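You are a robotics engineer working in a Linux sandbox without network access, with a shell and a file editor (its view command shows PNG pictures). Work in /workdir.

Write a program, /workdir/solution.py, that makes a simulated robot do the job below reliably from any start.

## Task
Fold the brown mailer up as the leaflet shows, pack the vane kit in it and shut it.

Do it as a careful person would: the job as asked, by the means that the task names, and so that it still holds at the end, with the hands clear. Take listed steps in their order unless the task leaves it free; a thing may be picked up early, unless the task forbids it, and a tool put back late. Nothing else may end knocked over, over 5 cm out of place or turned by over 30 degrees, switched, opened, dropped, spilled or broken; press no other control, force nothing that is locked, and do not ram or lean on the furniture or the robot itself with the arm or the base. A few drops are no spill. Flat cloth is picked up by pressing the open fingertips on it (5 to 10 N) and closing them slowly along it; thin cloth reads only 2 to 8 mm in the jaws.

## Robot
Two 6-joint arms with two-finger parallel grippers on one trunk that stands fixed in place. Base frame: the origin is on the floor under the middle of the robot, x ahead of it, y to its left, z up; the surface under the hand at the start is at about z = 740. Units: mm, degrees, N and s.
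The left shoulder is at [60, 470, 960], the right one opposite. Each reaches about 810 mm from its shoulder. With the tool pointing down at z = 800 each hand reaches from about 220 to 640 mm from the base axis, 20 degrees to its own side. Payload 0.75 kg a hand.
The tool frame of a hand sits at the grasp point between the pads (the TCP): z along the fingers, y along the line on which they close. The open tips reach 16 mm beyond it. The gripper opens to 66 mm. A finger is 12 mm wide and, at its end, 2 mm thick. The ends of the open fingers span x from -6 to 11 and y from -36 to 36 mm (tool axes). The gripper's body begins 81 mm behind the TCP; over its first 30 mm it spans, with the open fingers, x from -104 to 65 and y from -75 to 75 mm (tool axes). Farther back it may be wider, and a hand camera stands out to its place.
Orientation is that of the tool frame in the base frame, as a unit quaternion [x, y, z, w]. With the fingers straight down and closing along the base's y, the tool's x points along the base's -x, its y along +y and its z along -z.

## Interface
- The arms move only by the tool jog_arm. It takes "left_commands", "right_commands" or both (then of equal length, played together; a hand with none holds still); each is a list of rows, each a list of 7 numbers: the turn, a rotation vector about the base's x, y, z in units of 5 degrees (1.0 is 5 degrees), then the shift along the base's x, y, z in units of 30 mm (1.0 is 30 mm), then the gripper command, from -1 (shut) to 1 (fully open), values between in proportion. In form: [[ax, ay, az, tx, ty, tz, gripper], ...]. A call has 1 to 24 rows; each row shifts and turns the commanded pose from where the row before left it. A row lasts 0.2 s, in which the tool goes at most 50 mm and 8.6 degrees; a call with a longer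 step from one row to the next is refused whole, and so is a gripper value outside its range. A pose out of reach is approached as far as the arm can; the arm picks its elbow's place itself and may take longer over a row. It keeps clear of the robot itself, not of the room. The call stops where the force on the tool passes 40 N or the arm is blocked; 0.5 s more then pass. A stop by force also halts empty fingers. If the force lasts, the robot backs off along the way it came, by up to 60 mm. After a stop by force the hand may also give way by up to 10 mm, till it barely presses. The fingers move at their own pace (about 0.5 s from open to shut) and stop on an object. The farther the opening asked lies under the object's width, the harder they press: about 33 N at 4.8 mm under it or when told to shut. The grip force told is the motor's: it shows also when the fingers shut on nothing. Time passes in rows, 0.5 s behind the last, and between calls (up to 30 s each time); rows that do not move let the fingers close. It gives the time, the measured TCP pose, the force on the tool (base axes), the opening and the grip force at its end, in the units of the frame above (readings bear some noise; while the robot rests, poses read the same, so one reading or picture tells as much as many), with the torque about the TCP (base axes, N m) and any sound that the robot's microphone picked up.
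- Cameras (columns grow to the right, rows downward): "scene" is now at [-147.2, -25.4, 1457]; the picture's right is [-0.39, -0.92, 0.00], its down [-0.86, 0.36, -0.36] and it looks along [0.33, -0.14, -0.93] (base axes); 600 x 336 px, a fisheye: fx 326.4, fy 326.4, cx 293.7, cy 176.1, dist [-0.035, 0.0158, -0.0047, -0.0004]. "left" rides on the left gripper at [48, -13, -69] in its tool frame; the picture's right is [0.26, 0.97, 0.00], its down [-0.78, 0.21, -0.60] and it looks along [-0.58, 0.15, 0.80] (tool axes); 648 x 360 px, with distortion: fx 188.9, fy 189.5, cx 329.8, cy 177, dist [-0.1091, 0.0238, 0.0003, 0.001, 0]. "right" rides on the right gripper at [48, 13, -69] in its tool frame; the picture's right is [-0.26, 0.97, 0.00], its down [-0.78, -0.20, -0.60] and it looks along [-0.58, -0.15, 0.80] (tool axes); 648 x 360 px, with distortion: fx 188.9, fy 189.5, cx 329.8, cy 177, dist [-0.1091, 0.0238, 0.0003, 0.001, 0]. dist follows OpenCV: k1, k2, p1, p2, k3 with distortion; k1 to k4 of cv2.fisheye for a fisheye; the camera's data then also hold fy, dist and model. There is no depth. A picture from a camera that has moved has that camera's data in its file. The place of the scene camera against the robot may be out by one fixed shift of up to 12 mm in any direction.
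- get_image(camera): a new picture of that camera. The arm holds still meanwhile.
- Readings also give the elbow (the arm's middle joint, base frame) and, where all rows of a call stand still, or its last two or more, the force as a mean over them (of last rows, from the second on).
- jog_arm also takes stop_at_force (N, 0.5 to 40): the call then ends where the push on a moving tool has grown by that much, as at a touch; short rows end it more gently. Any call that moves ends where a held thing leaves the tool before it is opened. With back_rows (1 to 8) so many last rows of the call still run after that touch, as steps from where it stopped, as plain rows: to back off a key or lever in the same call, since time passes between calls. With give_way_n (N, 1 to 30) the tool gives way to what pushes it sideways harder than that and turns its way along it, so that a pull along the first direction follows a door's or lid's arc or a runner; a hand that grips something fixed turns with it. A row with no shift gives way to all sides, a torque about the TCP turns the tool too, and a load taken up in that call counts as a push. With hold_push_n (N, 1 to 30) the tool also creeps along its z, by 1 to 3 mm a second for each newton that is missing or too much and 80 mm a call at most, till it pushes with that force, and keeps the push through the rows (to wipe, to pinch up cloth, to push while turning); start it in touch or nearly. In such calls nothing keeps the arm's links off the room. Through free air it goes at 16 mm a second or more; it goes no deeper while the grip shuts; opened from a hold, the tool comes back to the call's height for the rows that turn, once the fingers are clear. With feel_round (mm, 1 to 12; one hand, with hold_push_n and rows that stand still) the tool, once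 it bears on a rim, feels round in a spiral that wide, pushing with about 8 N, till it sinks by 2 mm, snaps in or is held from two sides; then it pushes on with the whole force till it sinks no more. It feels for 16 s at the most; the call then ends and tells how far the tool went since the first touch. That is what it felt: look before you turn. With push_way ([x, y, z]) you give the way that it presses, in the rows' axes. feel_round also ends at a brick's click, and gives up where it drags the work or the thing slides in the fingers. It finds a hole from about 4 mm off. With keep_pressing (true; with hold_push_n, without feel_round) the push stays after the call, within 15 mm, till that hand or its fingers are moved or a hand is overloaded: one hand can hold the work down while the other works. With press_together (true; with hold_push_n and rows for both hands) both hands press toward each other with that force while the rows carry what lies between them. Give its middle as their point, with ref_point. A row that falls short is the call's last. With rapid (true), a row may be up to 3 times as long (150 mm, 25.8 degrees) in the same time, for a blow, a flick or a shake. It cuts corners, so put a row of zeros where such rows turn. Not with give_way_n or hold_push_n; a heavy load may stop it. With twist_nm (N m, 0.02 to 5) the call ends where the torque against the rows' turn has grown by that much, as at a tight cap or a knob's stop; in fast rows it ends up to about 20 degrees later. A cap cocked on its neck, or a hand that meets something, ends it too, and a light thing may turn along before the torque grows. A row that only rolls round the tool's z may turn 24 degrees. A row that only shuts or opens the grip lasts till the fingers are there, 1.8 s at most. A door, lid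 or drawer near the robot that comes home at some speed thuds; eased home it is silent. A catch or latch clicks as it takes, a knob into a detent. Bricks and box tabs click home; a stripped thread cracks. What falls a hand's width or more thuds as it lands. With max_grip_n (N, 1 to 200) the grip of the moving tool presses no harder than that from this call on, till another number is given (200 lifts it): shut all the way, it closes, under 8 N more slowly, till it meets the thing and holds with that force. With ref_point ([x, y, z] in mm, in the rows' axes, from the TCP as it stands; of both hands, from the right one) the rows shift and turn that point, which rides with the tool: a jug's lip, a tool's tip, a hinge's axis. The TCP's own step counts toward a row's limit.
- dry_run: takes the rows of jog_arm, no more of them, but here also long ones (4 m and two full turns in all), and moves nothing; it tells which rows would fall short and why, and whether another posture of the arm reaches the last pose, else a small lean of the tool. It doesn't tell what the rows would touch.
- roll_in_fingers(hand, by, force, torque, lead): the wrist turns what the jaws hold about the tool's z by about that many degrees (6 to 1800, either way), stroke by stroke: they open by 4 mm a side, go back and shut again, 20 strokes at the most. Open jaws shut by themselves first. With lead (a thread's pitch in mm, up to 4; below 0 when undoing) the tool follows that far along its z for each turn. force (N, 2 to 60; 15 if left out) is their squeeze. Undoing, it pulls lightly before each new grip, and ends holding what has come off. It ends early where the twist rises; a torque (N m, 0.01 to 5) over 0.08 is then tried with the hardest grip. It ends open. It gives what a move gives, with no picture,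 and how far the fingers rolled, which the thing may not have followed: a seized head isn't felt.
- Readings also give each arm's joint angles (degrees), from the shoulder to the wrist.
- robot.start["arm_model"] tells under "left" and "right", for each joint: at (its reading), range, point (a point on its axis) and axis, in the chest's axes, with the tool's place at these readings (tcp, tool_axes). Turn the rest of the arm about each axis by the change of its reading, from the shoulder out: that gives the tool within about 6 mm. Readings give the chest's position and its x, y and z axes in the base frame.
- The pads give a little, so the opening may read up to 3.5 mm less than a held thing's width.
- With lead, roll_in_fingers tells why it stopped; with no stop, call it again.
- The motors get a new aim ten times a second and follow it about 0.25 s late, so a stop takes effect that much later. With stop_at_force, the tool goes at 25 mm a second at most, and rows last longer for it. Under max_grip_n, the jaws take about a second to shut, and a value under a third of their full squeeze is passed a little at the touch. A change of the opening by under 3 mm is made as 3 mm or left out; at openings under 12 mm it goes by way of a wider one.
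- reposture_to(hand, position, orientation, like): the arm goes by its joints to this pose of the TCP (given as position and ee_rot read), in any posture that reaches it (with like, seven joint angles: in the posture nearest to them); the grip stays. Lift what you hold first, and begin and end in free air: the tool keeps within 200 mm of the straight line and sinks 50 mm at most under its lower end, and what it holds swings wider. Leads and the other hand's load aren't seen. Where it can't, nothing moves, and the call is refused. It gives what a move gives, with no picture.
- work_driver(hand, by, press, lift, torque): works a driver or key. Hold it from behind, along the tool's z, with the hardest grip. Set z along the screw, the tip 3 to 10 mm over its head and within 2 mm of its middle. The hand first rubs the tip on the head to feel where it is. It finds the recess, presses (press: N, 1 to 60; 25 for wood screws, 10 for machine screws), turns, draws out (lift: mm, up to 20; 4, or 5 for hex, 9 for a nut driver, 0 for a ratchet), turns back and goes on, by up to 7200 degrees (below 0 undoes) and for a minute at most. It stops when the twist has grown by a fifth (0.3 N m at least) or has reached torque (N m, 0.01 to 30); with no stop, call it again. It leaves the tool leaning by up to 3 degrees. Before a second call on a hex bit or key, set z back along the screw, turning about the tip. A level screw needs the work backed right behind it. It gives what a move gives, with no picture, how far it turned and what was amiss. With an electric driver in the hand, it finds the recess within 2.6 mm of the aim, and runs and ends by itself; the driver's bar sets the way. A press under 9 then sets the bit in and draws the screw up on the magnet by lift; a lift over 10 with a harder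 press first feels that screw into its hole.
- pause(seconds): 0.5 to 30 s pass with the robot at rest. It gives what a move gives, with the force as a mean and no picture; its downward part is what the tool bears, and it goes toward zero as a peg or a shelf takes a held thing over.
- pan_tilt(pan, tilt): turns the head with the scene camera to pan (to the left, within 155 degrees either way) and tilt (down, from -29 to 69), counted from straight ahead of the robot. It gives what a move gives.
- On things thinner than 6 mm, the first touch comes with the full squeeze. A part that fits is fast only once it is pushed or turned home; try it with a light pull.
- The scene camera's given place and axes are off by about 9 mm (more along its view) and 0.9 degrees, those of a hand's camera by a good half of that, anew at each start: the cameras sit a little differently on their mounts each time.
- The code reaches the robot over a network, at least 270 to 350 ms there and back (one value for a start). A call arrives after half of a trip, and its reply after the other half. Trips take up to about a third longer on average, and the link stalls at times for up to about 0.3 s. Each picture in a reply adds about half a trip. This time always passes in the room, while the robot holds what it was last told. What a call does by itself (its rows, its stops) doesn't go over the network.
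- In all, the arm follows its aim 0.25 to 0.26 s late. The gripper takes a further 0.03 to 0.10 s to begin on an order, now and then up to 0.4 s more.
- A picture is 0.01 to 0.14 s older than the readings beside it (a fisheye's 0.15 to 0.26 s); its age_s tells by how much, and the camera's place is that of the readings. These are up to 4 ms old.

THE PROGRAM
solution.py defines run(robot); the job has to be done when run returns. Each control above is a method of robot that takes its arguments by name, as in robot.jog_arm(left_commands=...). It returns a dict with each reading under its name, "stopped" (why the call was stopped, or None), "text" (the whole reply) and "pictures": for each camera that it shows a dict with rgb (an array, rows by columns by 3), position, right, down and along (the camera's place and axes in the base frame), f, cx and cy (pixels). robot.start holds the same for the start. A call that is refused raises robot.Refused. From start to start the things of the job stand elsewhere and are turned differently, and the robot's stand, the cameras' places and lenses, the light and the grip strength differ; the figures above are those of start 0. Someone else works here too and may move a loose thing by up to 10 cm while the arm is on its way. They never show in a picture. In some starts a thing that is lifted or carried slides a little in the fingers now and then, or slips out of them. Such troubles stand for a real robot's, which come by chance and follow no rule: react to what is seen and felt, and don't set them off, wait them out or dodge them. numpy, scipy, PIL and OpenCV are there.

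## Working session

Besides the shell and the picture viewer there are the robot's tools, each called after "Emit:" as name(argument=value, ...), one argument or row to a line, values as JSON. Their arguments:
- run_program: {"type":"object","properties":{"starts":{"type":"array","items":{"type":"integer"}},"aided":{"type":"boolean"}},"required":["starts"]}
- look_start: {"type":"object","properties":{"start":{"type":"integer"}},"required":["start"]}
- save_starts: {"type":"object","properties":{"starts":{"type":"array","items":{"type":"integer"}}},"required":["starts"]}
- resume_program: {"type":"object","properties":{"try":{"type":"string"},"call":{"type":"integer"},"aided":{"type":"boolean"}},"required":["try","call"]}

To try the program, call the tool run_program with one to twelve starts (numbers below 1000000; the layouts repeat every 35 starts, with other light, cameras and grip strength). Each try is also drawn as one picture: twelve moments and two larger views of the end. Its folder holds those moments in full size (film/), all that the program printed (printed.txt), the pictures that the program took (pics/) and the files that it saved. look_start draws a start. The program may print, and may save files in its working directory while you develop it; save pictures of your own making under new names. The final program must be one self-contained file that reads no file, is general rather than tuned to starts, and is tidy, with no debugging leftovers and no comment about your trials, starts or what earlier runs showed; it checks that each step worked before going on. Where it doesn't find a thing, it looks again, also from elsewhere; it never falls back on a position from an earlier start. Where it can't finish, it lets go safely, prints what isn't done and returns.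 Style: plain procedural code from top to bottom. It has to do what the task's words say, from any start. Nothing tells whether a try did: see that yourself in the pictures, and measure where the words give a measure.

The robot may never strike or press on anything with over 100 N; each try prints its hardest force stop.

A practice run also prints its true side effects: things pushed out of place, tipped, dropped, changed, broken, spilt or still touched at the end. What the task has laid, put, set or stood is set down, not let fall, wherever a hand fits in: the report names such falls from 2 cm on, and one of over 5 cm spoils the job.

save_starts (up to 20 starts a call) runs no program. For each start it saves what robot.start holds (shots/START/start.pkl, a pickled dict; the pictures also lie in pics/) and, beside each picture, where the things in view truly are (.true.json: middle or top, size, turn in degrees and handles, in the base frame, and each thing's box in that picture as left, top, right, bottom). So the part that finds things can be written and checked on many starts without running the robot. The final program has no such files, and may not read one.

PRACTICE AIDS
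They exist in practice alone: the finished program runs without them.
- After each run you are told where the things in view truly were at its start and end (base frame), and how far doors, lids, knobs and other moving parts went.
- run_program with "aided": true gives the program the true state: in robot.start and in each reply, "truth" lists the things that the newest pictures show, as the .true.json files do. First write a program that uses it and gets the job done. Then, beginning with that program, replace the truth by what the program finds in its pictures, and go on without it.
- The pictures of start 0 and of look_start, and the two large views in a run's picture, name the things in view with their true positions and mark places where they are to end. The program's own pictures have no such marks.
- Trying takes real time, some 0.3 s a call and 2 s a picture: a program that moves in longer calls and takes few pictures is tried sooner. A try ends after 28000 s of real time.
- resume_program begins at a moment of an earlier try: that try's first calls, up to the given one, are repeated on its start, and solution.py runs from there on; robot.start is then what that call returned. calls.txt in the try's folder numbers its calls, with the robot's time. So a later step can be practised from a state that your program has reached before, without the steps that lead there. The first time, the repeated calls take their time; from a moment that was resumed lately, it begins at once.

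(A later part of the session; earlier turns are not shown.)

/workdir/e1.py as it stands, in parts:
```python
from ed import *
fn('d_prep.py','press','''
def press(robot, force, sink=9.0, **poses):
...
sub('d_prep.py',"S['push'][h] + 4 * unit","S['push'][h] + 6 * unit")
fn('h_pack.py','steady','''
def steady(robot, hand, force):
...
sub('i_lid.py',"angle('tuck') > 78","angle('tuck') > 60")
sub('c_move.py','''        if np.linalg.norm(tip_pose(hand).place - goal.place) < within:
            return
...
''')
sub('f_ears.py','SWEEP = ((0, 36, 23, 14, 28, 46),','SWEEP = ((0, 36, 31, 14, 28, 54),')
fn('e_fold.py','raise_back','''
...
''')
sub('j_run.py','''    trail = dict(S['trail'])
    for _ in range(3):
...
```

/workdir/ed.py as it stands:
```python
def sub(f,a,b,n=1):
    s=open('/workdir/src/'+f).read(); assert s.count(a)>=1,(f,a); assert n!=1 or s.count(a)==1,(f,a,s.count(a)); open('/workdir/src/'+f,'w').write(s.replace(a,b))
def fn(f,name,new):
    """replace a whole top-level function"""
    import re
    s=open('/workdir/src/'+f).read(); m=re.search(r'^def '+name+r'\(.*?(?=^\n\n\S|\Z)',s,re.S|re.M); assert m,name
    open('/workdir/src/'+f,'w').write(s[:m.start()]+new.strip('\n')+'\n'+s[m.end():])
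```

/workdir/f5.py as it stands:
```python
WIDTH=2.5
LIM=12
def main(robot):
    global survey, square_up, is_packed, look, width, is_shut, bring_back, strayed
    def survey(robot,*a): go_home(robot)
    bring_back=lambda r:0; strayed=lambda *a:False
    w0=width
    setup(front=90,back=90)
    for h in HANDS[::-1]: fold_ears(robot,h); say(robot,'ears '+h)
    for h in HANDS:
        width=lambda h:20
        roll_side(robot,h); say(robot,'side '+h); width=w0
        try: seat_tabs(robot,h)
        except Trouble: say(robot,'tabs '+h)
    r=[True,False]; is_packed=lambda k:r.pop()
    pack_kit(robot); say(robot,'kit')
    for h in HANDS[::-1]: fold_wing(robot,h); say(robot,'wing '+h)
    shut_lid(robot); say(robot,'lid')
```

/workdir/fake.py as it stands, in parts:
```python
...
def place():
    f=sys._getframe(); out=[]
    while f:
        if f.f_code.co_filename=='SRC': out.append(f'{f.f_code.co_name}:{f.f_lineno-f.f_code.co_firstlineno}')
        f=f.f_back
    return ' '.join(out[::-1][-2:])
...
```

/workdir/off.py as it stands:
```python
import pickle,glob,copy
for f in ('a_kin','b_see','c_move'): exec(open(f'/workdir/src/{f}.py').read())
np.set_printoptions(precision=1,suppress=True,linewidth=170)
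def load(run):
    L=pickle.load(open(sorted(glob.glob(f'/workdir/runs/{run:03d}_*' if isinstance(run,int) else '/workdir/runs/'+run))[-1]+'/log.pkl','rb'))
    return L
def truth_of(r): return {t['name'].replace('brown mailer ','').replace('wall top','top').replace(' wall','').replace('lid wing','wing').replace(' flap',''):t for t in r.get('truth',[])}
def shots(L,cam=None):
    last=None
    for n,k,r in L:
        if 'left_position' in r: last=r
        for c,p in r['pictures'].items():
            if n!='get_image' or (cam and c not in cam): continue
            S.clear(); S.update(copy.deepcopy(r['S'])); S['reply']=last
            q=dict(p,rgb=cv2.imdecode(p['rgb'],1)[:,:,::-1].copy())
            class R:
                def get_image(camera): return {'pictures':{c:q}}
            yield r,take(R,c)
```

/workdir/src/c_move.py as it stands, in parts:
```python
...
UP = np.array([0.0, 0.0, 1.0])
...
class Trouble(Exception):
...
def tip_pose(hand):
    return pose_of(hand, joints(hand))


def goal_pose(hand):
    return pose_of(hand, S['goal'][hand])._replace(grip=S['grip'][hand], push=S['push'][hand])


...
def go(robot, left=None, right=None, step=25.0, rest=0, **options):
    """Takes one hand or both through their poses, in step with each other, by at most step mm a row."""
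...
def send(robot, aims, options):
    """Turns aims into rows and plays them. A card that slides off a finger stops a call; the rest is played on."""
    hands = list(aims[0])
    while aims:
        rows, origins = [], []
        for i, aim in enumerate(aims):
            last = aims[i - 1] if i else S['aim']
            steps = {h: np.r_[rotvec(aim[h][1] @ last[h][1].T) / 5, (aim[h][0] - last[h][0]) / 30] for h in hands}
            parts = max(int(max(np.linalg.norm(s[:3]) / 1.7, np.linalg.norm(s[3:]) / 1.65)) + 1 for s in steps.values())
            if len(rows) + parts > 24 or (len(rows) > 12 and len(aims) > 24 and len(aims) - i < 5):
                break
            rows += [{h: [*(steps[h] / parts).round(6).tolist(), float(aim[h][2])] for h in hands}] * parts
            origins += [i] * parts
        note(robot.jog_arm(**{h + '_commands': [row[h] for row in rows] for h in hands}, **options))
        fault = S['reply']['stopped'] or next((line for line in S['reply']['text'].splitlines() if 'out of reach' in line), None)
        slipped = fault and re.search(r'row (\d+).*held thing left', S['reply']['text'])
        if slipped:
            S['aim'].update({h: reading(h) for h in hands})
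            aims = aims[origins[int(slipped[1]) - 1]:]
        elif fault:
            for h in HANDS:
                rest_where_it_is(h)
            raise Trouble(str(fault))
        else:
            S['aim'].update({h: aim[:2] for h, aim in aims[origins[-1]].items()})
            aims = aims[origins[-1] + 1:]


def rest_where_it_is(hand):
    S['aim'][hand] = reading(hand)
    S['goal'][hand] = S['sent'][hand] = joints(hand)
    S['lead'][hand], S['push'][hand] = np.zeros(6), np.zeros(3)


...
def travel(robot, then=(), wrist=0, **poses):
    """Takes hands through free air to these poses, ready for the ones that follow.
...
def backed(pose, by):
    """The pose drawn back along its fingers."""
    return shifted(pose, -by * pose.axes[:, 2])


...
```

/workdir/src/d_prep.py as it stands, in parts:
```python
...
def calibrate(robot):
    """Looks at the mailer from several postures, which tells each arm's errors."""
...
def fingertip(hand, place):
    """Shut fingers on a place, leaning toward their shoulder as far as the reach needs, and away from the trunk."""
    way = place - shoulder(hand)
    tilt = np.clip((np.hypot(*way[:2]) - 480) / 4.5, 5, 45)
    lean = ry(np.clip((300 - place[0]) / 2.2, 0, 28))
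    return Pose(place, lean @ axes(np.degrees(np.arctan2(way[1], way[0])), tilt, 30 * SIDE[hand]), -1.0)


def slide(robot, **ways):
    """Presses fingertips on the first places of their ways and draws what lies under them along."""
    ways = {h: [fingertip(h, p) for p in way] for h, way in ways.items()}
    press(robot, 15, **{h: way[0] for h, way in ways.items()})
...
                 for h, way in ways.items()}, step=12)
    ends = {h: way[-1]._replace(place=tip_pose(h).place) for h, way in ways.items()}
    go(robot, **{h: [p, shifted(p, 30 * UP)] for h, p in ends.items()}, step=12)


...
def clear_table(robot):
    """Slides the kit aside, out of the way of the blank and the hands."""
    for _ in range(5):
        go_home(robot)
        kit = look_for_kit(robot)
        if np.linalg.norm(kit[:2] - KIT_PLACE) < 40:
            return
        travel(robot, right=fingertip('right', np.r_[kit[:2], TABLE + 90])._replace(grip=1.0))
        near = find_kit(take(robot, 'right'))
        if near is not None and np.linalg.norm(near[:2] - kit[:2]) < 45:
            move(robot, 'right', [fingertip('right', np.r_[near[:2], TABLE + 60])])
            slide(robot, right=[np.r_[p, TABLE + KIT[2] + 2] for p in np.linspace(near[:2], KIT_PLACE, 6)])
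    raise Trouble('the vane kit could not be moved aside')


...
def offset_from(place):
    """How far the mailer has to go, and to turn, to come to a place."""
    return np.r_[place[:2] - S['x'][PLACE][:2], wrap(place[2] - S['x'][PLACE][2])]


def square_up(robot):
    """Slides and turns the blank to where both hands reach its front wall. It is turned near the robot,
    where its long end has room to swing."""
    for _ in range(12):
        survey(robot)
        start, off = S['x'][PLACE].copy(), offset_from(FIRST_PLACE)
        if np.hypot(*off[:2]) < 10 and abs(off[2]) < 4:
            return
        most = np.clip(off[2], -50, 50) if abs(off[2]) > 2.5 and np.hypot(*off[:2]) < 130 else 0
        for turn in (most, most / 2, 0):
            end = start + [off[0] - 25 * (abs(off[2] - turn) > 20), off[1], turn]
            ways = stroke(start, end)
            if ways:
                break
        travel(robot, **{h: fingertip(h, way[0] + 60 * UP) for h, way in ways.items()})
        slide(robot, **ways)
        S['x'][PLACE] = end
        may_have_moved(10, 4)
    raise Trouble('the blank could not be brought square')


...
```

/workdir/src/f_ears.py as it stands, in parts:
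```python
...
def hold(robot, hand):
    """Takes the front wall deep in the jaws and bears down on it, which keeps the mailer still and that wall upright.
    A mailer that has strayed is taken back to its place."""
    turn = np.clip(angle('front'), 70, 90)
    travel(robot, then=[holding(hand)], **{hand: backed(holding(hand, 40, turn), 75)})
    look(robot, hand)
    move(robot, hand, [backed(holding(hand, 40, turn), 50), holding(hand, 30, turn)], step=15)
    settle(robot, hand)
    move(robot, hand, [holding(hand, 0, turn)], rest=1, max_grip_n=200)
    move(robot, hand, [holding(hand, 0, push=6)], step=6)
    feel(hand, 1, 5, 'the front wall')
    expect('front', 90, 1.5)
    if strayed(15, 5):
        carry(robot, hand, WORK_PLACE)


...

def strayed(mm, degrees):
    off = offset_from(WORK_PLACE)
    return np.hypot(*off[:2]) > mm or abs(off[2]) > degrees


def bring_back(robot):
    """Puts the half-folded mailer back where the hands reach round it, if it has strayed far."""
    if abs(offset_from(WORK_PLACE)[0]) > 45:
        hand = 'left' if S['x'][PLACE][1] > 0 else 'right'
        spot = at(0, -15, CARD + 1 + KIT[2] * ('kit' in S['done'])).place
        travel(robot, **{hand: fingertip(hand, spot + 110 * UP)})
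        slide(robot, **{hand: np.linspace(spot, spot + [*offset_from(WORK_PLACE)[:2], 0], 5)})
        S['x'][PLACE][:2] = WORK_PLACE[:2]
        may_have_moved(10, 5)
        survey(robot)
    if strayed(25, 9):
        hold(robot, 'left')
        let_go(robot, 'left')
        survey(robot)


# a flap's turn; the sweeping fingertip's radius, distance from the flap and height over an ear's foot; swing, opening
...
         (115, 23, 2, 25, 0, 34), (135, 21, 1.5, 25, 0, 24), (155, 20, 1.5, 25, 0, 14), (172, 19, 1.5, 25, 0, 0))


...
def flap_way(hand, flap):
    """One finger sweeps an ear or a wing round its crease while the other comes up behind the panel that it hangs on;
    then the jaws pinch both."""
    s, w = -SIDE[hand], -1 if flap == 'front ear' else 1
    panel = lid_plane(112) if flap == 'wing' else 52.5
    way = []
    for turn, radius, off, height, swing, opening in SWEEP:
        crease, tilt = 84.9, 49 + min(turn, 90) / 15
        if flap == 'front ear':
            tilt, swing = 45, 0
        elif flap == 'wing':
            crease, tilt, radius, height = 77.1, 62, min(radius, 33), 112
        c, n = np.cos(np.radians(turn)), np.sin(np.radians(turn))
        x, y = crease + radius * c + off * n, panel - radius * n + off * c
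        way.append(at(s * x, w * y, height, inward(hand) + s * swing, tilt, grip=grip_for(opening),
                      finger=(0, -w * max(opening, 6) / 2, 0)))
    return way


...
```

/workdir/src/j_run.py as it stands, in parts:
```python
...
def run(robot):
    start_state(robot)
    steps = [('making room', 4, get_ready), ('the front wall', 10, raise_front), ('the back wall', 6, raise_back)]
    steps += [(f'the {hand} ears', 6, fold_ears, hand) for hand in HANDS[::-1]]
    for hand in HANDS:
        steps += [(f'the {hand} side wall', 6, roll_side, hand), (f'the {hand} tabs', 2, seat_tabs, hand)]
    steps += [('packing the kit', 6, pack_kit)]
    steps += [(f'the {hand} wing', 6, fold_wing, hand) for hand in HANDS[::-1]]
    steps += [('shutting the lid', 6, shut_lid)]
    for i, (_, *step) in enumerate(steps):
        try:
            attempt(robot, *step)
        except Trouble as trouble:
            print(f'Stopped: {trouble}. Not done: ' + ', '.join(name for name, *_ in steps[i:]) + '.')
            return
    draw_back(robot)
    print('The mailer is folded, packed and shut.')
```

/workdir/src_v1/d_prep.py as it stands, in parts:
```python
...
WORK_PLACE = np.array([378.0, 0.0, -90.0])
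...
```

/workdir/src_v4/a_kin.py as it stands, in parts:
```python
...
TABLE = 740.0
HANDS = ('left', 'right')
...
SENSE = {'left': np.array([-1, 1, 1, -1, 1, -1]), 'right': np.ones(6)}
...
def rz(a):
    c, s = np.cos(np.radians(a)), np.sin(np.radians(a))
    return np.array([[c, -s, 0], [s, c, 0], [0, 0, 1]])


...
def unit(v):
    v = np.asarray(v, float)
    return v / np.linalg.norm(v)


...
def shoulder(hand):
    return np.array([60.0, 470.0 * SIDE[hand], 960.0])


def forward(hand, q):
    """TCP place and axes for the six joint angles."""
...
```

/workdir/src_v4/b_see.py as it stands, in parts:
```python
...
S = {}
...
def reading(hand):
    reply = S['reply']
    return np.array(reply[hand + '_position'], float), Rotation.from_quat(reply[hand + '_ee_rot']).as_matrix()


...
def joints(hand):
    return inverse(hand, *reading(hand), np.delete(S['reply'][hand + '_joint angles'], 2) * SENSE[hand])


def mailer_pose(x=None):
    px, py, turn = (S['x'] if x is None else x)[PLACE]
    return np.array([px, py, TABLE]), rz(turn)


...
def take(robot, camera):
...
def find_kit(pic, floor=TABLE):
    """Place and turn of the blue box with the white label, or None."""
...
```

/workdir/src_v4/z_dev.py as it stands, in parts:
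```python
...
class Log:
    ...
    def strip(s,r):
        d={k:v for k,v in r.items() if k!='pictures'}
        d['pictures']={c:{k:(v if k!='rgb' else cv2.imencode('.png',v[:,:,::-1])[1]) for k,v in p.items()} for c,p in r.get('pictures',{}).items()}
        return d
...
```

```bash
cd /workdir && cat > t_slide.py <<'E'
from off import *
for d in sorted(glob.glob('runs/07[456]_*')):
    L=pickle.load(open(d+'/log.pkl','rb')); L=[e for e in L if 'left_position' in e[2] and 'where' in e[2]]
    for i,(n,k,r) in enumerate(L[:-1]):
        if r['stopped'] and 'held thing' in r['stopped'] and 'lower_lid' in r['where'][-1]:
            S.clear(); S.update(r['S']); S['reply']=r; h='right'
            print('sag',forward(h,joints(h)-S['trail'][h].mean(0))[0]-reading(h)[0])
        if r['where'][-1]=='slide:4' and 'left_commands' in k:
            S.clear(); S.update(L[i-1][2]['S']); S['reply']=L[i-1][2]; h='left'
            a=tip_pose(h).place; f0=S['reply'][h+'_ft_force'][2]
            S.update(r['S']); S['reply']=r; b=goal_pose(h).place; c=tip_pose(h).place
            out=np.hypot(*(b-shoulder(h))[:2])-np.hypot(*(a-shoulder(h))[:2])
            if r['stopped'] or out>40: print(d[5:],r['n'],a[:2].round(),c[:2].round(),b[:2].round(),'r%.0f out%.0f'%(np.hypot(*(a-shoulder(h))[:2]),out),f'{f0:.0f}>{r[h+"_ft_force"][2]:.0f} p{-S["push"][h][2]:.0f}',len(k['left_commands']),(r['stopped'] or '')[:18],'2' if 'right_commands' in k else '')
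E
python3 t_slide.py
```

```text
074_start36 48 [269.  86.] [363.  -1.] [362.   0.] r437 out121 16>6 p6 12  
074_start36 56 [319. 171.] [476. 119.] [477. 118.] r395 out151 12>13 p6 18  2
074_start36 64 [437. 130.] [492.  98.] [493.  99.] r508 out63 14>12 p6 6  2
074_start44 47 [284. 187.] [406. 153.] [406. 153.] r361 out109 13>12 p6 12  2
074_start44 55 [368. 163.] [493.  99.] [493.  99.] r435 out135 12>13 p6 12  2
074_start47 49 [446. 246.] [451. 140.] [453. 139.] r446 out68 11>11 p6 12  2
074_start47 57 [450. 147.] [491. 100.] [493.  99.] r507 out64 14>3 p6 6 stopped in row 6 ( 2
074_start55 60 [381. 227.] [334.  93.] [336.  94.] r403 out64 19>8 p6 12  
074_start55 68 [460. 159.] [494.  98.] [493.  99.] r506 out64 14>11 p6 12  2
075_start37 48 [385. 249.] [495.  98.] [493.  99.] r393 out177 16>14 p6 18  2
075_start38 55 [258. 149.] [405. 142.] [401. 143.] r377 out95 17>7 p6 12  2
075_start38 64 [347. 150.] [471.  79.] [469.  76.] r430 out138 14>18 p8 14  2
075_start38 72 [278. 154.] [424. 146.] [421. 144.] r384 out102 14>11 p6 15  2
075_start38 80 [392. 156.] [495.  99.] [493.  99.] r457 out113 12>10 p6 12  2
075_start39 48 [288. 203.] [327.   0.] [327.  -0.] r351 out189 13>12 p6 18  
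075_start39 56 [338. 185.] [492. 101.] [492. 100.] r398 out170 16>12 p6 18  2
075_start40 51 [302. 236.] [304. 217.] [327.   0.] r337 out204 16>-1 p9 24 stopped in row 4 ( 
075_start40 92 [305. 221.] [324.  -1.] [327.   0.] r349 out191 16>7 p6 24  
075_start40 100 [325. 195.] [486. 110.] [485. 109.] r382 out175 12>13 p6 18  2
075_start40 108 [457. 124.] [494.  99.] [493.  99.] r526 out44 12>11 p6 6  2
075_start41 48 [323. 173.] [326.  -5.] [327.   0.] r397 out144 15>3 p3 18  
075_start41 56 [315. 229.] [478. 119.] [475. 120.] r351 out192 13>13 p6 18  2
075_start41 65 [453. 133.] [494.  97.] [493.  99.] r518 out52 14>6 p4 6  2
075_start42 48 [338. 234.] [328.  -2.] [327.   0.] r365 out176 14>21 p6 24  
075_start42 56 [311. 189.] [469. 128.] [468. 127.] r377 out157 15>11 p6 18  2
075_start42 65 [434. 139.] [495.  96.] [493.  99.] r499 out71 16>4 p3 6  2
076_start43 47 [308. 133.] [326.  -5.] [327.  -0.] r419 out122 14>5 p6 12  
076_start43 55 [267. 124.] [371. 110.] [367. 108.] r403 out72 14>6 p6 16  2
076_start43 64 [358. 171.] [495. 100.] [493.  99.] r422 out148 17>16 p10 18  2
076_start45 48 [434. 198.] [321.  -6.] [327.  -0.] r463 out78 16>11 p6 24  
076_start45 56 [271. 111.] [370. 110.] [365. 108.] r416 out57 16>7 p6 18  2
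076_start45 65 [367. 164.] [474. 112.] [493.  99.] r433 out137 15>2 p4 12 stopped in row 12  2
076_start45 109 [381. 112.] [497. 101.] [493.  99.] r481 out90 15>11 p6 12  2
sag [ 1.4  4.5 14.5]
076_start46 47 [403. 219.] [336.  28.] [339.  33.] r425 out94 18>14 p6 18  
076_start46 55 [357. 171.] [469.  77.] [468.  78.] r421 out145 16>10 p6 18  2
076_start46 63 [269. 158.] [424. 146.] [419. 145.] r375 out109 17>8 p6 18  2
076_start46 71 [383. 159.] [495.  96.] [493.  99.] r448 out122 12>9 p6 12  2
076_start48 48 [278. 233.] [326.  -4.] [327.   0.] r322 out218 16>10 p6 24  
076_start48 56 [272. 139.] [382. 101.] [379. 103.] r393 out94 18>11 p6 12  2
076_start48 64 [379. 162.] [495.  99.] [493.  99.] r443 out127 15>10 p6 12  2
sag [ 2.1  3.7 14.8]
076_start49 47 [346. 208.] [342.  29.] [344.  30.] r388 out136 16>13 p6 18  
076_start49 55 [373. 158.] [476.  63.] [475.  64.] r442 out138 16>12 p6 18  2
076_start49 64 [290. 159.] [460. 139.] [456. 137.] r386 out131 11>3 p3 18  2
076_start49 72 [295. 192.] [490. 103.] [489. 104.] r364 out200 15>10 p6 18  2
076_start49 81 [451. 113.] [499.  98.] [493.  99.] r529 out41 14>2 p2 7  2
076_start49 89 [435. 112.] [499. 102.] [493.  99.] r519 out52 16>8 p6 7  2
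sag [-1.7  6.3 15.7]
076_start50 50 [294. 196.] [327. -10.] [327.   0.] r360 out180 14>3 p-2 18  
076_start50 58 [300. 192.] [326.  -2.] [327.   0.] r367 out173 18>13 p6 18  
076_start50 69 [354. 181.] [483. 110.] [493.  99.] r412 out158 16>-1 p4 18 stopped in row 18  2
076_start50 113 [357. 112.] [462. 108.] [493.  99.] r465 out105 16>-0 p6 12 stopped in row 11  2
076_start50 159 [400. 104.] [497. 101.] [493.  99.] r499 out71 14>10 p6 12  2
076_start52 49 [397. 218.] [323.  28.] [330.  35.] r420 out92 18>5 p3 18  
076_start52 58 [327. 227.] [428. 118.] [430. 124.] r361 out146 13>2 p3 16  2
076_start52 67 [302. 164.] [468.  85.] [464.  86.] r390 out167 15>3 p2 18  2
076_start52 76 [262.  47.] [415.  52.] [409.  50.] r468 out78 18>7 p6 15  2
076_start52 85 [312. 166.] [483. 114.] [481. 113.] r395 out157 15>14 p8 18  2
076_start52 94 [445. 119.] [496.  98.] [493.  99.] r521 out49 13>4 p4 7  2
076_start53 49 [265. 180.] [351.  -2.] [352.   0.] r356 out198 13>6 p6 18  
076_start53 57 [422. 179.] [492.  96.] [493.  99.] r465 out106 18>11 p6 12  2
076_start54 49 [350. 272.] [321.  -8.] [327.   0.] r351 out189 17>2 p2 24  
076_start54 57 [373. 276.] [348.  23.] [349.  27.] r368 out161 15>13 p6 24  
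076_start54 65 [343. 117.] [411.  47.] [409.  49.] r452 out94 18>10 p6 18  2
076_start54 74 [320. 165.] [482. 116.] [478. 117.] r401 out147 15>2 p3 18  2
076_start54 82 [308. 142.] [497.  99.] [493.  99.] r411 out160 17>9 p6 18  2
076_start54 92 [441. 110.] [499. 101.] [493.  99.] r524 out47 17>2 p3 7  2
076_start54 100 [446. 111.] [497.  99.] [493.  99.] r527 out43 13>10 p6 7  2
076_start56 52 [343. 134.] [325.  -4.] [327.  -0.] r439 out101 12>10 p6 12  
076_start56 61 [345. 102.] [414.  45.] [411.  46.] r465 out85 13>8 p5 18  2
076_start56 69 [327. 166.] [486. 110.] [484. 110.] r405 out152 16>7 p6 18  2
076_start56 77 [428. 118.] [496. 100.] [493.  99.] r509 out62 14>9 p6 7  2
076_start57 51 [278. 125.] [358. 112.] [354. 112.] r409 out55 13>5 p6 18  2
076_start57 60 [356. 164.] [480. 111.] [493.  99.] r426 out144 15>-0 p10 18 stopped in row 18  2
```

```bash
cd /workdir && cat > t_slide2.py <<'E'
from off import *
for run,n in (('076_start57',60),('076_start50',69),('076_start50',113),('076_start45',65),('076_start43',64)):
    L=load(run); L=[e for e in L if 'left_position' in e[2] and 'where' in e[2]]
    i=[j for j,e in enumerate(L) if e[2]['n']==n][0]; print(run)
    for _,k,r in L[i-1:i+1]:
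        S.clear(); S.update(r['S']); S['reply']=r; m=truth_of(r)['brown mailer']
        print(' M',m['centre'][:2],m['yaw'],*[f"{h[0]} {tip_pose(h).place[:2]} g{goal_pose(h).place[:2]} F{r[h+'_ft_force']} loc{(rz(m['yaw']).T@(tip_pose(h).place-m['centre']))[:2].round()}" for h in HANDS])
    print('  ',r['left_joint angles'],(r['stopped'] or '')[100:])
E
python3 t_slide2.py
```

```text
076_start57
 M [324.0, -7.0] -100.0 l [356.3 163.9] g[356.6 163.5] F[2.1, -0.9, 15.3] loc[-174.    2.] r [478.3 -73.9] g[477.2 -74.4] F[0.4, -0.6, 14.6] loc[ 39. 164.]
 M [329.0, -14.0] -136.0 l [480.1 110.8] g[492.9  98.7] F[2.2, -2.8, -0.5] loc[-195.   15.] r [ 415.9 -150.4] g[ 404.  -152.8] F[-3.4, -2.9, 0.8] loc[ 32. 158.]
   [41.0, 44.6, 0.0, 82.0, 0.1, 37.4, 30.4]  after the stop); the commanded pose is now the measured one
076_start50
 M [322.0, 9.0] -98.0 l [353.5 180.9] g[353.8 180.3] F[-0.1, 1.9, 16.4] loc[-175.    7.] r [475.8 -54.9] g[477.  -56.2] F[-5.6, -5.1, 15.1] loc[ 42. 161.]
 M [282.0, -46.0] -114.0 l [483.4 110.2] g[492.9  98.7] F[2.2, -2.0, -0.7] loc[-225.  120.] r [ 414.4 -146.5] g[ 404.  -152.8] F[-3.6, -3.0, 1.5] loc[ 38. 162.]
   [40.6, 45.3, 0.0, 81.3, 0.3, 37.4, 30.5]  after the stop); the commanded pose is now the measured one
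076_start50
 M [283.0, -45.0] -114.0 l [357.2 112.4] g[359.1 112.6] F[-0.1, 0.0, 15.7] loc[-174.    4.] r [ 409.2 -149.3] g[ 411.5 -148.9] F[-0.4, -0.1, 15.1] loc[ 44. 158.]
 M [296.0, -33.0] -124.0 l [462.1 107.7] g[492.9  98.7] F[-0.9, 0.6, -0.1] loc[-210.   59.] r [ 402.2 -154. ] g[ 404.  -152.8] F[-0.3, 1.0, 3.5] loc[ 41. 156.]
   [42.1, 44.7, 0.0, 82.0, 0.3, 40.7, 30.3]  after the stop); the commanded pose is now the measured one
076_start45
 M [314.0, -7.0] -106.0 l [367.2 164.2] g[369.5 161.8] F[-5.3, 5.8, 15.2] loc[-179.    4.] r [462.2 -88.1] g[461.7 -88.4] F[-3.5, -2.9, 13.9] loc[ 37. 165.]
 M [289.0, -38.0] -120.0 l [474.2 111.7] g[492.9  98.7] F[1.1, -2.6, 1.8] loc[-222.   86.] r [ 417.3 -147.3] g[ 404.  -152.8] F[-3.6, -3.0, 1.8] loc[ 31. 166.]
   [42.1, 44.8, 0.0, 82.3, -2.2, 39.7, 32.3]  after the stop); the commanded pose is now the measured one
076_start43
 M [330.0, 2.0] -99.0 l [358.2 171. ] g[358.9 169.8] F[1.3, -1.5, 17.4] loc[-171.    1.] r [475.4 -68.7] g[476.2 -69.7] F[-2.6, -4.5, 18.8] loc[ 47. 155.]
 M [344.0, -8.0] -139.0 l [494.8  99.7] g[492.9  98.7] F[-7.8, 8.0, 15.7] loc[-184.   18.] r [ 403.5 -155.7] g[ 404.  -152.8] F[7.9, 4.0, 7.4] loc[ 52. 150.]
   [39.3, 46.1, 0.0, 80.0, 2.2, 34.8, 28.3] 
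```

```bash
cd /workdir && cat > t_rep.py <<'E'
from off import *
for run,n in (('076_start45',131),('075_start39',183)):
    L=load(run); i=[j for j,e in enumerate(L) if e[2].get('n')==n][0]
    for _,k,r in L[i-1:i+2]:
        print(r['n'],r['where'][-3:],r.get('left_joint angles'),r.get('right_joint angles'),r.get('marks',''))
    print({h:L[i][2]['after']['goal'][h] for h in HANDS})
import collections
seen=collections.Counter()
for d in glob.glob('runs/076_*'):
    L=pickle.load(open(d+'/log.pkl','rb'))
    for i,(n,k,r) in enumerate(L):
        if n=='reposture_to' and 'travel' in r['where'][-2]:
            p=[e[2] for e in L[:i] if 'left_position' in e[2]][-1]; h=k['hand']
            seen[(r['where'][-3].split(':')[0],h,tuple(int(v) for v in (np.array(p[h+'_joint angles'][4:])/25).round()*25),tuple(int(v) for v in (np.array(k['like'][4:])/25).round()*25))]+=1
for k,v in sorted(seen.items()): print(k,v)
E
python3 t_rep.py
```

```text
130 ['get_ready:8', 'calibrate:6'] None None ['0.95']
131 ['get_ready:8', 'calibrate:3', 'travel:10'] [31.5, -6.2, 0.0, 111.8, 37.9, 43.9, -5.4] [30.7, 21.7, 0.0, 107.8, 40.4, 43.9, -8.6] ['TROUBLE it found no way there; nothing moved']
132 ['draw_back:11'] [31.5, -6.3, 0.0, 111.8, 37.3, 43.9, -4.9] [30.7, 21.7, 0.0, 107.7, 40.4, 43.9, -8.6] 
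{'left': array([-31.7,  -5.9, 111.5, -37.4,  43.5,   5. ]), 'right': array([ 30.7,  21.5, 108. ,  40.5,  44. ,  -8.4])}
182 ['raise_back:5', 'survey:2', 'go_home:5'] [32.0, -6.2, 0.0, 110.7, -0.1, 74.3, -0.7] [27.0, 25.9, 0.0, 104.6, -114.8, -46.2, 70.5] 
183 ['survey:2', 'go_home:6', 'travel:10'] [32.0, -6.2, 0.0, 110.7, -0.1, 74.3, -0.7] [31.2, -6.7, 0.0, 112.0, -115.2, -46.6, 70.7] ['TROUBLE it found no way there; nothing moved']
184 ['draw_back:12'] [32.0, -6.2, 0.0, 110.7, -0.1, 74.3, -0.7] [31.4, -6.8, 0.0, 111.9, -115.2, -46.6, 70.8] 
{'left': array([-32. ,  -6. , 110.8,   0.1,  74.2,   0.7]), 'right': array([  31.4,   -6.3,  112. , -114.9,  -46.3,   70.8])}
('calibrate', 'left', (25, 50, 0), (-125, -50, 50)) 3
('calibrate', 'left', (50, 50, 0), (-125, -50, 50)) 28
('calibrate', 'right', (25, 50, 0), (-125, -50, 50)) 2
('calibrate', 'right', (50, 50, -25), (-125, -50, 50)) 2
('calibrate', 'right', (50, 50, 0), (-125, -50, 50)) 27
('go_home', 'left', (-150, -50, 75), (0, 75, 0)) 31
('go_home', 'left', (-100, -25, 75), (0, 75, 0)) 11
('go_home', 'left', (125, -50, -100), (0, 75, 0)) 8
('go_home', 'left', (125, -50, -75), (0, 75, 0)) 3
('go_home', 'right', (-150, -50, 75), (0, 75, 0)) 31
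('go_home', 'right', (-125, -50, 75), (0, 75, 0)) 1
('go_home', 'right', (-100, -50, 50), (0, 75, 0)) 1
('go_home', 'right', (-100, -50, 75), (0, 75, 0)) 10
('go_home', 'right', (125, -50, -100), (0, 75, 0)) 8
('go_home', 'right', (125, -50, -75), (0, 75, 0)) 3
('grasp_wall', 'left', (75, 25, 0), (-125, -75, 0)) 7
('grasp_wall', 'left', (75, 25, 0), (-100, -75, 0)) 4
('grasp_wall', 'right', (0, 75, 0), (-125, -75, 100)) 11
('grasp_wall', 'right', (0, 75, 0), (-100, -50, 75)) 1
('raise_side', 'left', (0, 75, 0), (-125, -50, 125)) 1
('raise_side', 'left', (0, 75, 0), (-125, -50, 150)) 1
('raise_side', 'left', (0, 75, 0), (-100, -50, 125)) 3
('raise_side', 'left', (0, 75, 0), (-100, -50, 150)) 6
('raise_side', 'right', (0, 75, 0), (-125, -50, 125)) 1
('raise_side', 'right', (0, 75, 0), (-100, -50, 125)) 9
('raise_side', 'right', (0, 75, 0), (-100, -50, 150)) 1
```

```bash
cd /workdir && cat > e2.py <<'E'
from ed import *
sub('d_prep.py','''        travel(robot, right=fingertip('right', np.r_[kit[:2], TABLE + 90])._replace(grip=1.0))
        near = find_kit(take(robot, 'right'))
        if near is not None and np.linalg.norm(near[:2] - kit[:2]) < 45:
''','''        travel(robot, right=backed(fingertip('right', np.r_[kit[:2], TABLE + 35]), 65)._replace(grip=1.0))
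        near = find_kit(take(robot, 'right'))
        if near is None:
            near = kit
        if np.linalg.norm(near[:2] - kit[:2]) < 45:
''')
sub('h_pack.py','''    near = find_kit(take(robot, 'right'))
    if near is None or''','''    near = find_kit(take(robot, 'right'))
    if near is None and S['mishaps'] > 1:
        near = kit
    if near is None or''')
sub('d_prep.py','''    go(robot, **{h: [p._replace(push=S['push'][h] + 6 * unit(p.place - before.place)) for before, p in zip(way, way[1:])]
''','''    down = {h: np.clip(S['push'][h][2], -10, -7.5) * UP for h in ways}
    go(robot, **{h: [p._replace(push=down[h] + 4 * unit(p.place - before.place)) for before, p in zip(way, way[1:])]
''')
sub('d_prep.py','''    survey(robot)
    calibrate(robot)
    clear_table(robot)
''','''    survey(robot)
    if 'arms' not in S['done']:
        calibrate(robot)
        S['done'].add('arms')
    clear_table(robot)
''')
sub('j_run.py',"('making room', 4,","('making room', 8,")
sub('c_move.py','''        if slipped:
            S['aim'].update({h: reading(h) for h in hands})
            aims = aims[origins[int(slipped[1]) - 1]:]
        elif fault:
            for h in HANDS:
                rest_where_it_is(h)
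            raise Trouble(str(fault))
''','''        if slipped:
            S['aim'].update({h: aim_after_stop(h) for h in hands})
            aims = aims[origins[int(slipped[1]) - 1]:]
        elif fault:
            for h in hands:
                rest_where_it_is(h)
                S['aim'][h] = aim_after_stop(h)
            raise Trouble(str(fault))
''')
sub('c_move.py','''def rest_where_it_is(hand):''','''def aim_after_stop(hand):
    """A stopped arm is kept where it is, so its motors aim higher by its sag."""
    return forward(hand, joints(hand) - 0.8 * S['trail'][hand].mean(0))


def rest_where_it_is(hand):''')
fn('c_move.py','reposture','''
def reposture(robot, hand, wanted):
    """Takes an arm by its joints to these angles, or to some close by if it finds no way there."""
    for nudge in (0, 3, -3, 6):
        q = wanted - [0, nudge, 0, 0, 0, 0]
        p, R = forward(hand, q)
        try:
            S['reply'] = robot.reposture_to(hand=hand, position=p.tolist(), orientation=Rotation.from_matrix(R).as_quat().tolist(),
                                            like=np.insert(q * SENSE[hand], 2, 0).tolist())
        except robot.Refused:
            continue
        rest_where_it_is(hand)
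        if S['reply']['stopped']:
            raise Trouble(S['reply']['stopped'])
        S['aim'][hand], S['goal'][hand], S['sent'][hand] = (p, R), q, q
        return
    raise Trouble(f'the {hand} arm finds no way to its next posture')
''')
fn('f_ears.py','strayed','''
def strayed(mm, degrees):
    """Whether the mailer is this far from its place; after a mishap, less counts."""
    off = offset_from(WORK_PLACE) * (2.5 if S['mishaps'] else 1)
    return np.hypot(*off[:2]) > mm or abs(off[2]) > degrees
''')
sub('f_ears.py','if strayed(15, 5):','if strayed(13, 4):')
sub('f_ears.py','if strayed(25, 9):','if strayed(20, 7):')
sub('f_ears.py','''SWEEP = ((0, 36, 31, 14, 28, 54), (0, 36, 4, 14, 28, 40), (25, 36, 3, 14, 20, 40), (55, 33, 4, 16, 8, 40), (90, 27, 3, 22, 0, 40),
         (115, 23, 2, 25, 0, 34), (135, 21, 1.5, 25, 0, 24), (155, 20, 1.5, 25, 0, 14), (172, 19, 1.5, 25, 0, 0))
''','''SWEEP = ((0, 36, 4, 14, 28, 40), (25, 36, 3, 14, 20, 40), (55, 33, 4, 16, 8, 40), (90, 27, 3, 22, 0, 40),
         (115, 23, 2, 25, 0, 34), (135, 21, 1.5, 25, 0, 24), (155, 20, 1.5, 25, 0, 14), (172, 19, 1.5, 25, 0, 0))
# how far off a flap's plane the sweep begins
BERTH = {'front ear': 31, 'back ear': 25, 'wing': 18}
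''')
sub('f_ears.py','for turn, radius, off, height, swing, opening in SWEEP:',"for turn, radius, off, height, swing, opening in ((0, 36, BERTH[flap], 14, 28, BERTH[flap] + 23), *SWEEP):")
sub('f_ears.py','''            crease, tilt, radius, height = 77.1, 62, min(radius, 33), 112
''','''            crease, tilt, radius, height, swing = 77.1, 62, min(radius, 33), 112, min(swing, 20)
''')
E
python3 e2.py && sh mk.sh all.py; sed -i 's/^LIM=12/LIM=10/' f5.py
for p in "[390,10,-85]" "[395,10,-83]" "[366,-5,-86]"; do echo "## $p"; python3 fake.py f5.py "$p" 2>&1 | python3 -c "
import sys
for l in sys.stdin:
    k=[x for x in l[13:].strip().split(' | ') if 'table' not in x and ('box' not in x or 'wing' in l[:12])]
    if k: print(l[:13],' | '.join(k))"; done
```

```text
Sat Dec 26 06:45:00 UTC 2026
## [390,10,-85]
ears right    r.joint=2:[  25   69   43   49   81 -112]@fold_ears:6 fold_flap:7
ears left     l.chest=2:rail@fold_ears:6 fold_flap:7
lid           r.reach=-1:@shut_lid:7 bend_tuck:6
## [395,10,-83]
ears right    r.joint=-16:[  25   75   30   48   87 -108]@fold_ears:6 fold_flap:7
ears left     l.chest=-1:rail@fold_ears:6 fold_flap:7
lid           r.joint=7:[ 48  68  11  13  90 -48]@shut_lid:14 lower_lid:5 | r.reach=-1:@shut_lid:7 bend_tuck:6
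## [366,-5,-86]
ears left     l.chest=-17:rail@fold_ears:6 fold_flap:7
```

```bash
cd /workdir && python3 sm.py 76 | grep -E "==|raise_|\[|s0\.[0-6]" | grep -v get_ready | cut -c1-110 | awk '/^==/{printf "\n%s ",$2; next}{printf "| %s ",$0}' | sed 's/raise_//g; s/ M[0-9,-]*//g' | cut -c1-330; cat > t_st.py <<'E'
from off import *
for d in sorted(glob.glob('runs/076_*')):
    L=pickle.load(open(d+'/log.pkl','rb')); L=[e for e in L if 'left_position' in e[2] and 'where' in e[2]]; out=''
    for i,(n,k,r) in enumerate(L[:-1]):
        if len(r['where'])>1 and r['where'][-2].startswith('steady') and r['where'][-1].startswith('press') and not L[i+1][2]['where'][-1].startswith('press'):
            S.clear(); S.update(r['S']); S['reply']=r; o,R=mailer_pose(); p=R.T@(tip_pose('left').place-o); out+=f' {p[0]:.0f}/{p[2]:.0f}'
    lw=[truth_of(r)['left wing']['now'] for n,k,r in L if 'lower_lid' in ' '.join(r['where']) and 'left wing' in truth_of(r)]
    print(d[5:],out,'lw',max(lw,default=0))
E
python3 t_st.py
```

```text
076_start43 | 95 front -> F87 B36 lfe-10 rfe-10  | 165 back -> B86 lbe-9 rbe-6  | 352 fold_wing right [361 right hand out of reach, approached as far as the ar] ->   | 371 fold_wing right [381 right hand out of reach, approached as far as the ar] ->   | 391 fold_wing right [401 right hand out of reach, approached as far as the a
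076_start45 | 190 front -> F90 B36 lfe-18 rfe-19  | 258 back -> B86 lbe-12 rbe-8  | 479 shut_lid !521:lower_lid:11:stopped in row 2 (righ [526 the tuck flap does not go in] -> L33 T75 
076_start46 | 102 front -> F88 B34 lfe-11 rfe-11  | 171 back -> B86 lbe-11 rbe-8  
076_start48 | 105 front -> F90 B34 lfe-21 rfe-25  | 173 back -> B85 lbe-10 rbe-8  | 360 fold_wing right [371 right hand out of reach, approached as far as the ar] ->   | 381 fold_wing right [391 right hand out of reach, approached as far as the ar] ->   | 401 fold_wing right [412 right hand out of reach, approached as far as the
076_start49 | 112 front -> F89 B32 lfe-14 rfe-14  | 181 back -> B88 lbe-14 rbe-10  | 410 shut_lid !461:lower_lid:11:stopped in row 2 (righ [466 the tuck flap does not go in] -> L35 T75 
076_start50 | 192 front -> F90 B37 lfe-15 rfe-19  | 261 back -> B88 lbe-16 rbe-11  
076_start51 
076_start52 | 134 front -> F90 B35 lfe-19 rfe-20  | 203 back -> B86 lbe-11 rbe-8  
076_start53 | 80 front -> F89 B37 lfe-13 rfe-18  | 151 back [180 the back wall has sprung back] -> B77  | 182 back -> B85 lbe-10 rbe-6  | 366 fold_wing right [376 right hand out of reach, approached as far as the ar] ->   
076_start54 | 123 front -> F89 B35 lfe-14 rfe-14  | 192 back -> B85 lbe-10 rbe-7  
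076_start56 | 108 front -> F90 B34 lfe-17 rfe-17  | 177 back -> B86 lbe-13 rbe-9  
076_start57 | 127 front -> F90 B37 lfe-18 rfe-20  | 199 back -> B85 lbe-11 rbe-8  
076_start43  -86/59 lw 0
076_start45  -84/62 -85/61 -85/61 -88/59 lw 89.9
076_start46  -85/60 -86/58 -85/61 lw 91.5
076_start48  -85/60 -86/59 -85/61 -87/58 lw 91.5
076_start49  -90/49 -83/60 -89/55 -83/60 -85/60 -87/58 lw 91.6
076_start50  -85/61 -86/61 -84/61 lw 91.0
076_start51  lw 0
076_start52  -87/59 -86/60 -85/62 lw 91.3
076_start53  -87/59 -85/60 -87/59 lw 91.1
076_start54  -84/61 -84/61 -85/61 lw 91.6
076_start56  -86/59 -88/55 -83/61 -86/59 lw 91.0
076_start57  -86/59 -85/60 -84/61 lw 91.5
```

Emit:
run_program(
  starts=[58,59,60,61,62,63,64,65,66,67,68,69],
  aided=true,
)

```text
start 58: the program ran to its end; ended at 973 s after 444 calls; force stops 0; side effects: none; picture: runs/077_start58/film.png
truly, at the start (base frame, mm): brown mailer middle [338.0, 181.0, 741.0], turned -100.0 degrees; vane kit middle [308.0, -68.0, 753.0], turned 72.0 degrees; brown mailer inside top [342.0, 181.0, 743.0], turned -100.0 degrees; brown mailer left back ear middle [433.0, 273.0, 741.0], turned to 0.0 degrees (shut 90.0, open 0.0); brown mailer left inner wall middle [369.0, 353.0, 741.0], turned to 0.0 degrees (shut 90.0, open 0.0); brown mailer left wall top middle [363.0, 324.0, 741.0], turned to 0.0 degrees (shut 90.0, open 0.0); brown mailer left outer wall middle [358.0, 294.0, 741.0], turned to -0.0 degrees (shut 90.0, open 0.0); brown mailer left lid wing middle [509.0, 248.0, 741.0], turned to 0.0 degrees (shut 90.0, open 0.0); brown mailer left front ear middle [280.0, 301.0, 741.0], turned to -0.0 degrees (shut 90.0, open 0.0); brown mailer right inner wall middle [307.0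, 10.0, 741.0], turned to 0.0 degrees (shut 90.0, open 0.0); brown mailer back wall middle [416.0, 167.0, 741.0], turned to -0.0 degrees (shut 90.0, open 0.0); brown mailer right wall top middle [312.0, 39.0, 741.0], turned to 0.0 degrees (shut 90.0, open 0.0); brown mailer right outer wall middle [317.0, 68.0, 741.0], turned to -0.0 degrees (shut 90.0, open 0.0); brown mailer lid middle [492.0, 153.0, 741.0], turned to -0.0 degrees (shut 90.0, open 0.0); brown mailer right front ear middle [242.0, 89.0, 741.0], turned to -0.0 degrees (shut 90.0, open 0.0); brown mailer right back ear middle [395.0, 61.0, 741.0], turned to 0.0 degrees (shut 90.0, open 0.0)
truly, at the end (base frame, mm): brown mailer middle [395.0, -9.0, 741.0], turned -85.0 degrees; vane kit middle [398.0, -16.0, 756.0], turned 91.0 degrees; brown mailer right wall top middle [402.0, -93.0, 795.0], turned to 87.3 degrees (shut 90.0, open 0.0); brown mailer left wall top middle [387.0, 76.0, 795.0], turned to 86.8 degrees (shut 90.0, open 0.0); brown mailer right front ear middle [372.0, -96.0, 767.0], turned to 89.4 degrees (shut 90.0, open 0.0); brown mailer right outer wall middle [403.0, -97.0, 768.0], turned to 89.5 degrees (shut 90.0, open 0.0); brown mailer left outer wall middle [387.0, 80.0, 768.0], turned to 89.5 degrees (shut 90.0, open 0.0); brown mailer right inner wall middle [402.0, -90.0, 769.0], turned to 92.0 degrees (shut 90.0, open 0.0); brown mailer right lid wing middle [402.0, -85.0, 773.0], turned to 91.5 degrees (shut 90.0, open 0.0); brown mailer left lid wing middle [388.0, 68.0, 773.0], turned to 91.4 degrees (shut 90.0, open 0.0); brown mailer lid middle [395.0, -9.0, 792.0], turned to 91.3 degrees (shut 90.0, open 0.0); brown mailer front wall middle [342.0, -13.0, 768.0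], turned to 89.2 degrees (shut 90.0, open 0.0); brown mailer tuck flap middle [345.0, -13.0, 767.0], turned to 88.2 degrees (shut 90.0, open 0.0); brown mailer back wall middle [446.0, -4.0, 768.0], turned to 91.3 degrees (shut 90.0, open 0.0); leaflet middle [710.0, 130.0, 873.0], turned -83.0 degrees
truly, parts that move: brown mailer left back ear turns from 90 (shut) to 0 (open) degrees: 0 at the start, -21.3 to 172 on the way, 90 at the end; brown mailer left inner wall turns from 90 (shut) to 0 (open) degrees: 0 at the start, 0 to 109.8 on the way, 92.4 at the end; brown mailer left wall top turns from 90 (shut) to 0 (open) degrees: 0 at the start, -0.5 to 95.4 on the way, 86.8 at the end; brown mailer left outer wall turns from 90 (shut) to 0 (open) degrees: -0 at the start, -0.1 to 90.5 on the way, 89.5 at the end; brown mailer left lid wing turns from 90 (shut) to 0 (open) degrees: 0 at the start, 0 to 172 on the way, 91.4 at the end; brown mailer left front ear turns from 90 (shut) to 0 (open) degrees: -0 at the start, -28.7 to 172 on the way, 89.4 at the end; brown mailer right inner wall turns from 90 (shut) to 0 (open) degrees: 0 at the start, 0 to 110.4 on the way, 92 at the end; brown mailer back wall turns from 90 (shut) to 0 (open) degrees: -0 at the start, -0.1 to 144 on the way, 91.3 at the end
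The mailer is folded, packed and shut.

start 59: the program ran to its end; ended at 1033 s after 477 calls; force stops 1, the hardest at 40 N; side effects: none; picture: runs/077_start59/film.png
truly, at the start (base frame, mm): brown mailer middle [365.0, 245.0, 741.0], turned -30.0 degrees; vane kit middle [270.0, 43.0, 753.0], turned -26.0 degrees; brown mailer inside top [367.0, 248.0, 743.0], turned -30.0 degrees; brown mailer front wall middle [326.0, 177.0, 741.0], turned to 0.0 degrees (shut 90.0, open 0.0); brown mailer right front ear middle [421.0, 124.0, 741.0], turned to -0.0 degrees (shut 90.0, open 0.0); brown mailer left back ear middle [310.0, 366.0, 741.0], turned to 0.0 degrees (shut 90.0, open 0.0); brown mailer left outer wall middle [265.0, 302.0, 741.0], turned to -0.0 degrees (shut 90.0, open 0.0); brown mailer left wall top middle [240.0, 317.0, 741.0], turned to 0.0 degrees (shut 90.0, open 0.0); brown mailer left inner wall middle [214.0, 331.0, 741.0], turned to 0.0 degrees (shut 90.0, open 0.0); brown mailer left lid wing middle [360.0, 429.0, 741.0], turned to 0.0 degrees (shut 90.0, open 0.0); brown mailer back wall middle [405.0, 314.0, 741.0], turned to -0.0 degrees (shut 90.0, open 0.0); brown mailer left front ear middle [233.0, 231.0, 741.0], turned to -0.0 degrees (shut 90.0, open 0.0); brown mailer lid middle [443.0, 381.0, 741.0], turned to -0.0 degrees (shut 90.0, open 0.0); brown mailer right outer wall middle [465.0, 188.0, 741.0], turned to -0.0 degrees (shut 90.0, open 0.0); brown mailer right inner wall middle [517.0, 159.0, 741.0], turned to 0.0 degrees (shut 90.0, open 0.0); brown mailer tuck flap middle [479.0, 445.0, 741.0], turned to -0.0 degrees (shut 90.0, open 0.0)
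truly, at the end (base frame, mm): brown mailer middle [398.0, -2.0, 741.0], turned -84.0 degrees; vane kit middle [398.0, -8.0, 756.0], turned -89.0 degrees; brown mailer right wall top middle [406.0, -87.0, 795.0], turned to 85.5 degrees (shut 90.0, open 0.0); brown mailer left wall top middle [389.0, 83.0, 795.0], turned to 85.5 degrees (shut 90.0, open 0.0); brown mailer right front ear middle [376.0, -90.0, 767.0], turned to 89.4 degrees (shut 90.0, open 0.0); brown mailer right inner wall middle [406.0, -83.0, 769.0], turned to 93.7 degrees (shut 90.0, open 0.0); brown mailer right lid wing middle [406.0, -78.0, 773.0], turned to 91.5 degrees (shut 90.0, open 0.0); brown mailer left outer wall middle [389.0, 86.0, 768.0], turned to 89.5 degrees (shut 90.0, open 0.0); brown mailer left lid wing middle [390.0, 74.0, 773.0], turned to 91.4 degrees (shut 90.0, open 0.0); brown mailer right back ear middle [435.0, -84.0, 766.0], turned to 89.5 degrees (shut 90.0, open 0.0); brown mailer lid middle [398.0, -2.0, 792.0], turned to 91.3 degrees (shut 90.0, open 0.0); brown mailer front wall middle [345.0, -7.0, 768.0], turned to 89.2 degrees (shut 90.0, open 0.0); brown mailer tuck flap middle [348.0, -7.0, 767.0], turned to 88.2 degrees (shut 90.0, open 0.0); brown mailer back wall middle [449.0, 3.0, 768.0], turned to 91.3 degrees (shut 90.0, open 0.0); leaflet middle [731.0, 185.0, 873.0], turned -104.0 degrees
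truly, parts that move: brown mailer front wall turns from 90 (shut) to 0 (open) degrees: 0 at the start, 0 to 149.7 on the way, 89.2 at the end; brown mailer right front ear turns from 90 (shut) to 0 (open) degrees: -0 at the start, -33.2 to 172 on the way, 89.4 at the end; brown mailer left back ear turns from 90 (shut) to 0 (open) degrees: 0 at the start, -22.6 to 172 on the way, 90 at the end; brown mailer left outer wall turns from 90 (shut) to 0 (open) degrees: -0 at the start, -0.1 to 90.5 on the way, 89.5 at the end; brown mailer left wall top turns from 90 (shut) to 0 (open) degrees: 0 at the start, -0.3 to 93.8 on the way, 85.5 at the end; brown mailer left inner wall turns from 90 (shut) to 0 (open) degrees: 0 at the start, 0 to 109.3 on the way, 93.7 at the end; brown mailer left lid wing turns from 90 (shut) to 0 (open) degrees: 0 at the start, 0 to 172 on the way, 91.4 at the end; brown mailer back wall turns from 90 (shut) to 0 (open) degrees: -0 at the start, -0.1 to 144.5 on the way, 91.3 at the end
[124] raise_front: stopped in row 1 (right hand): the force on the tool passed its limit 
The mailer is folded, packed and shut.

start 60: the program ran to its end; ended at 1009 s after 470 calls; force stops 0; side effects: none; picture: runs/077_start60/film.png
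truly, at the start (base frame, mm): brown mailer middle [255.0, 95.0, 741.0], turned -95.0 degrees; vane kit middle [405.0, -100.0, 753.0], turned 75.0 degrees; brown mailer inside top [259.0, 95.0, 743.0], turned -95.0 degrees; brown mailer left back ear middle [341.0, 196.0, 741.0], turned to 0.0 degrees (shut 90.0, open 0.0); brown mailer left lid wing middle [420.0, 177.0, 741.0], turned to 0.0 degrees (shut 90.0, open 0.0); brown mailer left inner wall middle [270.0, 268.0, 741.0], turned to 0.0 degrees (shut 90.0, open 0.0); brown mailer left wall top middle [267.0, 239.0, 741.0], turned to 0.0 degrees (shut 90.0, open 0.0); brown mailer left outer wall middle [265.0, 210.0, 741.0], turned to -0.0 degrees (shut 90.0, open 0.0); brown mailer back wall middle [334.0, 88.0, 741.0], turned to -0.0 degrees (shut 90.0, open 0.0); brown mailer lid middle [411.0, 82.0, 741.0], turned to -0.0 degrees (shut 90.0, open 0.0); brown mailer left front ear middle [187.0, 209.0, 741.0], turned to -0.0 degrees (shut 90.0, open 0.0); brown mailer right inner wall middle [240.0, -79.0, 741.0], turned to 0.0 degrees (shut 90.0, open 0.0); brown mailer right wall top middle [243.0, -49.0, 741.0], turned to 0.0 degrees (shut 90.0, open 0.0); brown mailer right outer wall middle [245.0, -20.0, 741.0], turned to -0.0 degrees (shut 90.0, open 0.0); brown mailer right back ear middle [323.0, -19.0, 741.0], turned to 0.0 degrees (shut 90.0, open 0.0); brown mailer tuck flap middle [484.0, 75.0, 741.0], turned to -0.0 degrees (shut 90.0, open 0.0)
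truly, at the end (base frame, mm): vane kit middle [388.0, -5.0, 756.0], turned 82.0 degrees; brown mailer right wall top middle [384.0, -92.0, 795.0], turned to 86.4 degrees (shut 90.0, open 0.0); brown mailer left wall top middle [386.0, 78.0, 795.0], turned to 85.7 degrees (shut 90.0, open 0.0); brown mailer right outer wall middle [384.0, -95.0, 768.0], turned to 89.5 degrees (shut 90.0, open 0.0); brown mailer right front ear middle [354.0, -92.0, 767.0], turned to 89.4 degrees (shut 90.0, open 0.0); brown mailer left outer wall middle [386.0, 82.0, 768.0], turned to 89.5 degrees (shut 90.0, open 0.0); brown mailer right inner wall middle [384.0, -88.0, 769.0], turned to 92.8 degrees (shut 90.0, open 0.0); brown mailer right lid wing middle [384.0, -83.0, 773.0], turned to 91.5 degrees (shut 90.0, open 0.0); brown mailer left lid wing middle [386.0, 70.0, 773.0], turned to 91.6 degrees (shut 90.0, open 0.0); brown mailer right back ear middle [413.0, -92.0, 766.0], turned to 89.5 degrees (shut 90.0, open 0.0); brown mailer lid middle [385.0, -7.0, 792.0], turned to 91.2 degrees (shut 90.0, open 0.0); brown mailer front wall middle [332.0, -6.0, 768.0], turned to 89.1 degrees (shut 90.0, open 0.0); brown mailer tuck flap middle [335.0, -6.0, 767.0], turned to 88.3 degrees (shut 90.0, open 0.0); leaflet middle [667.0, 204.0, 873.0], turned -79.0 degrees; brown mailer back wall middle [437.0, -8.0, 768.0], turned to 91.3 degrees (shut 90.0, open 0.0)
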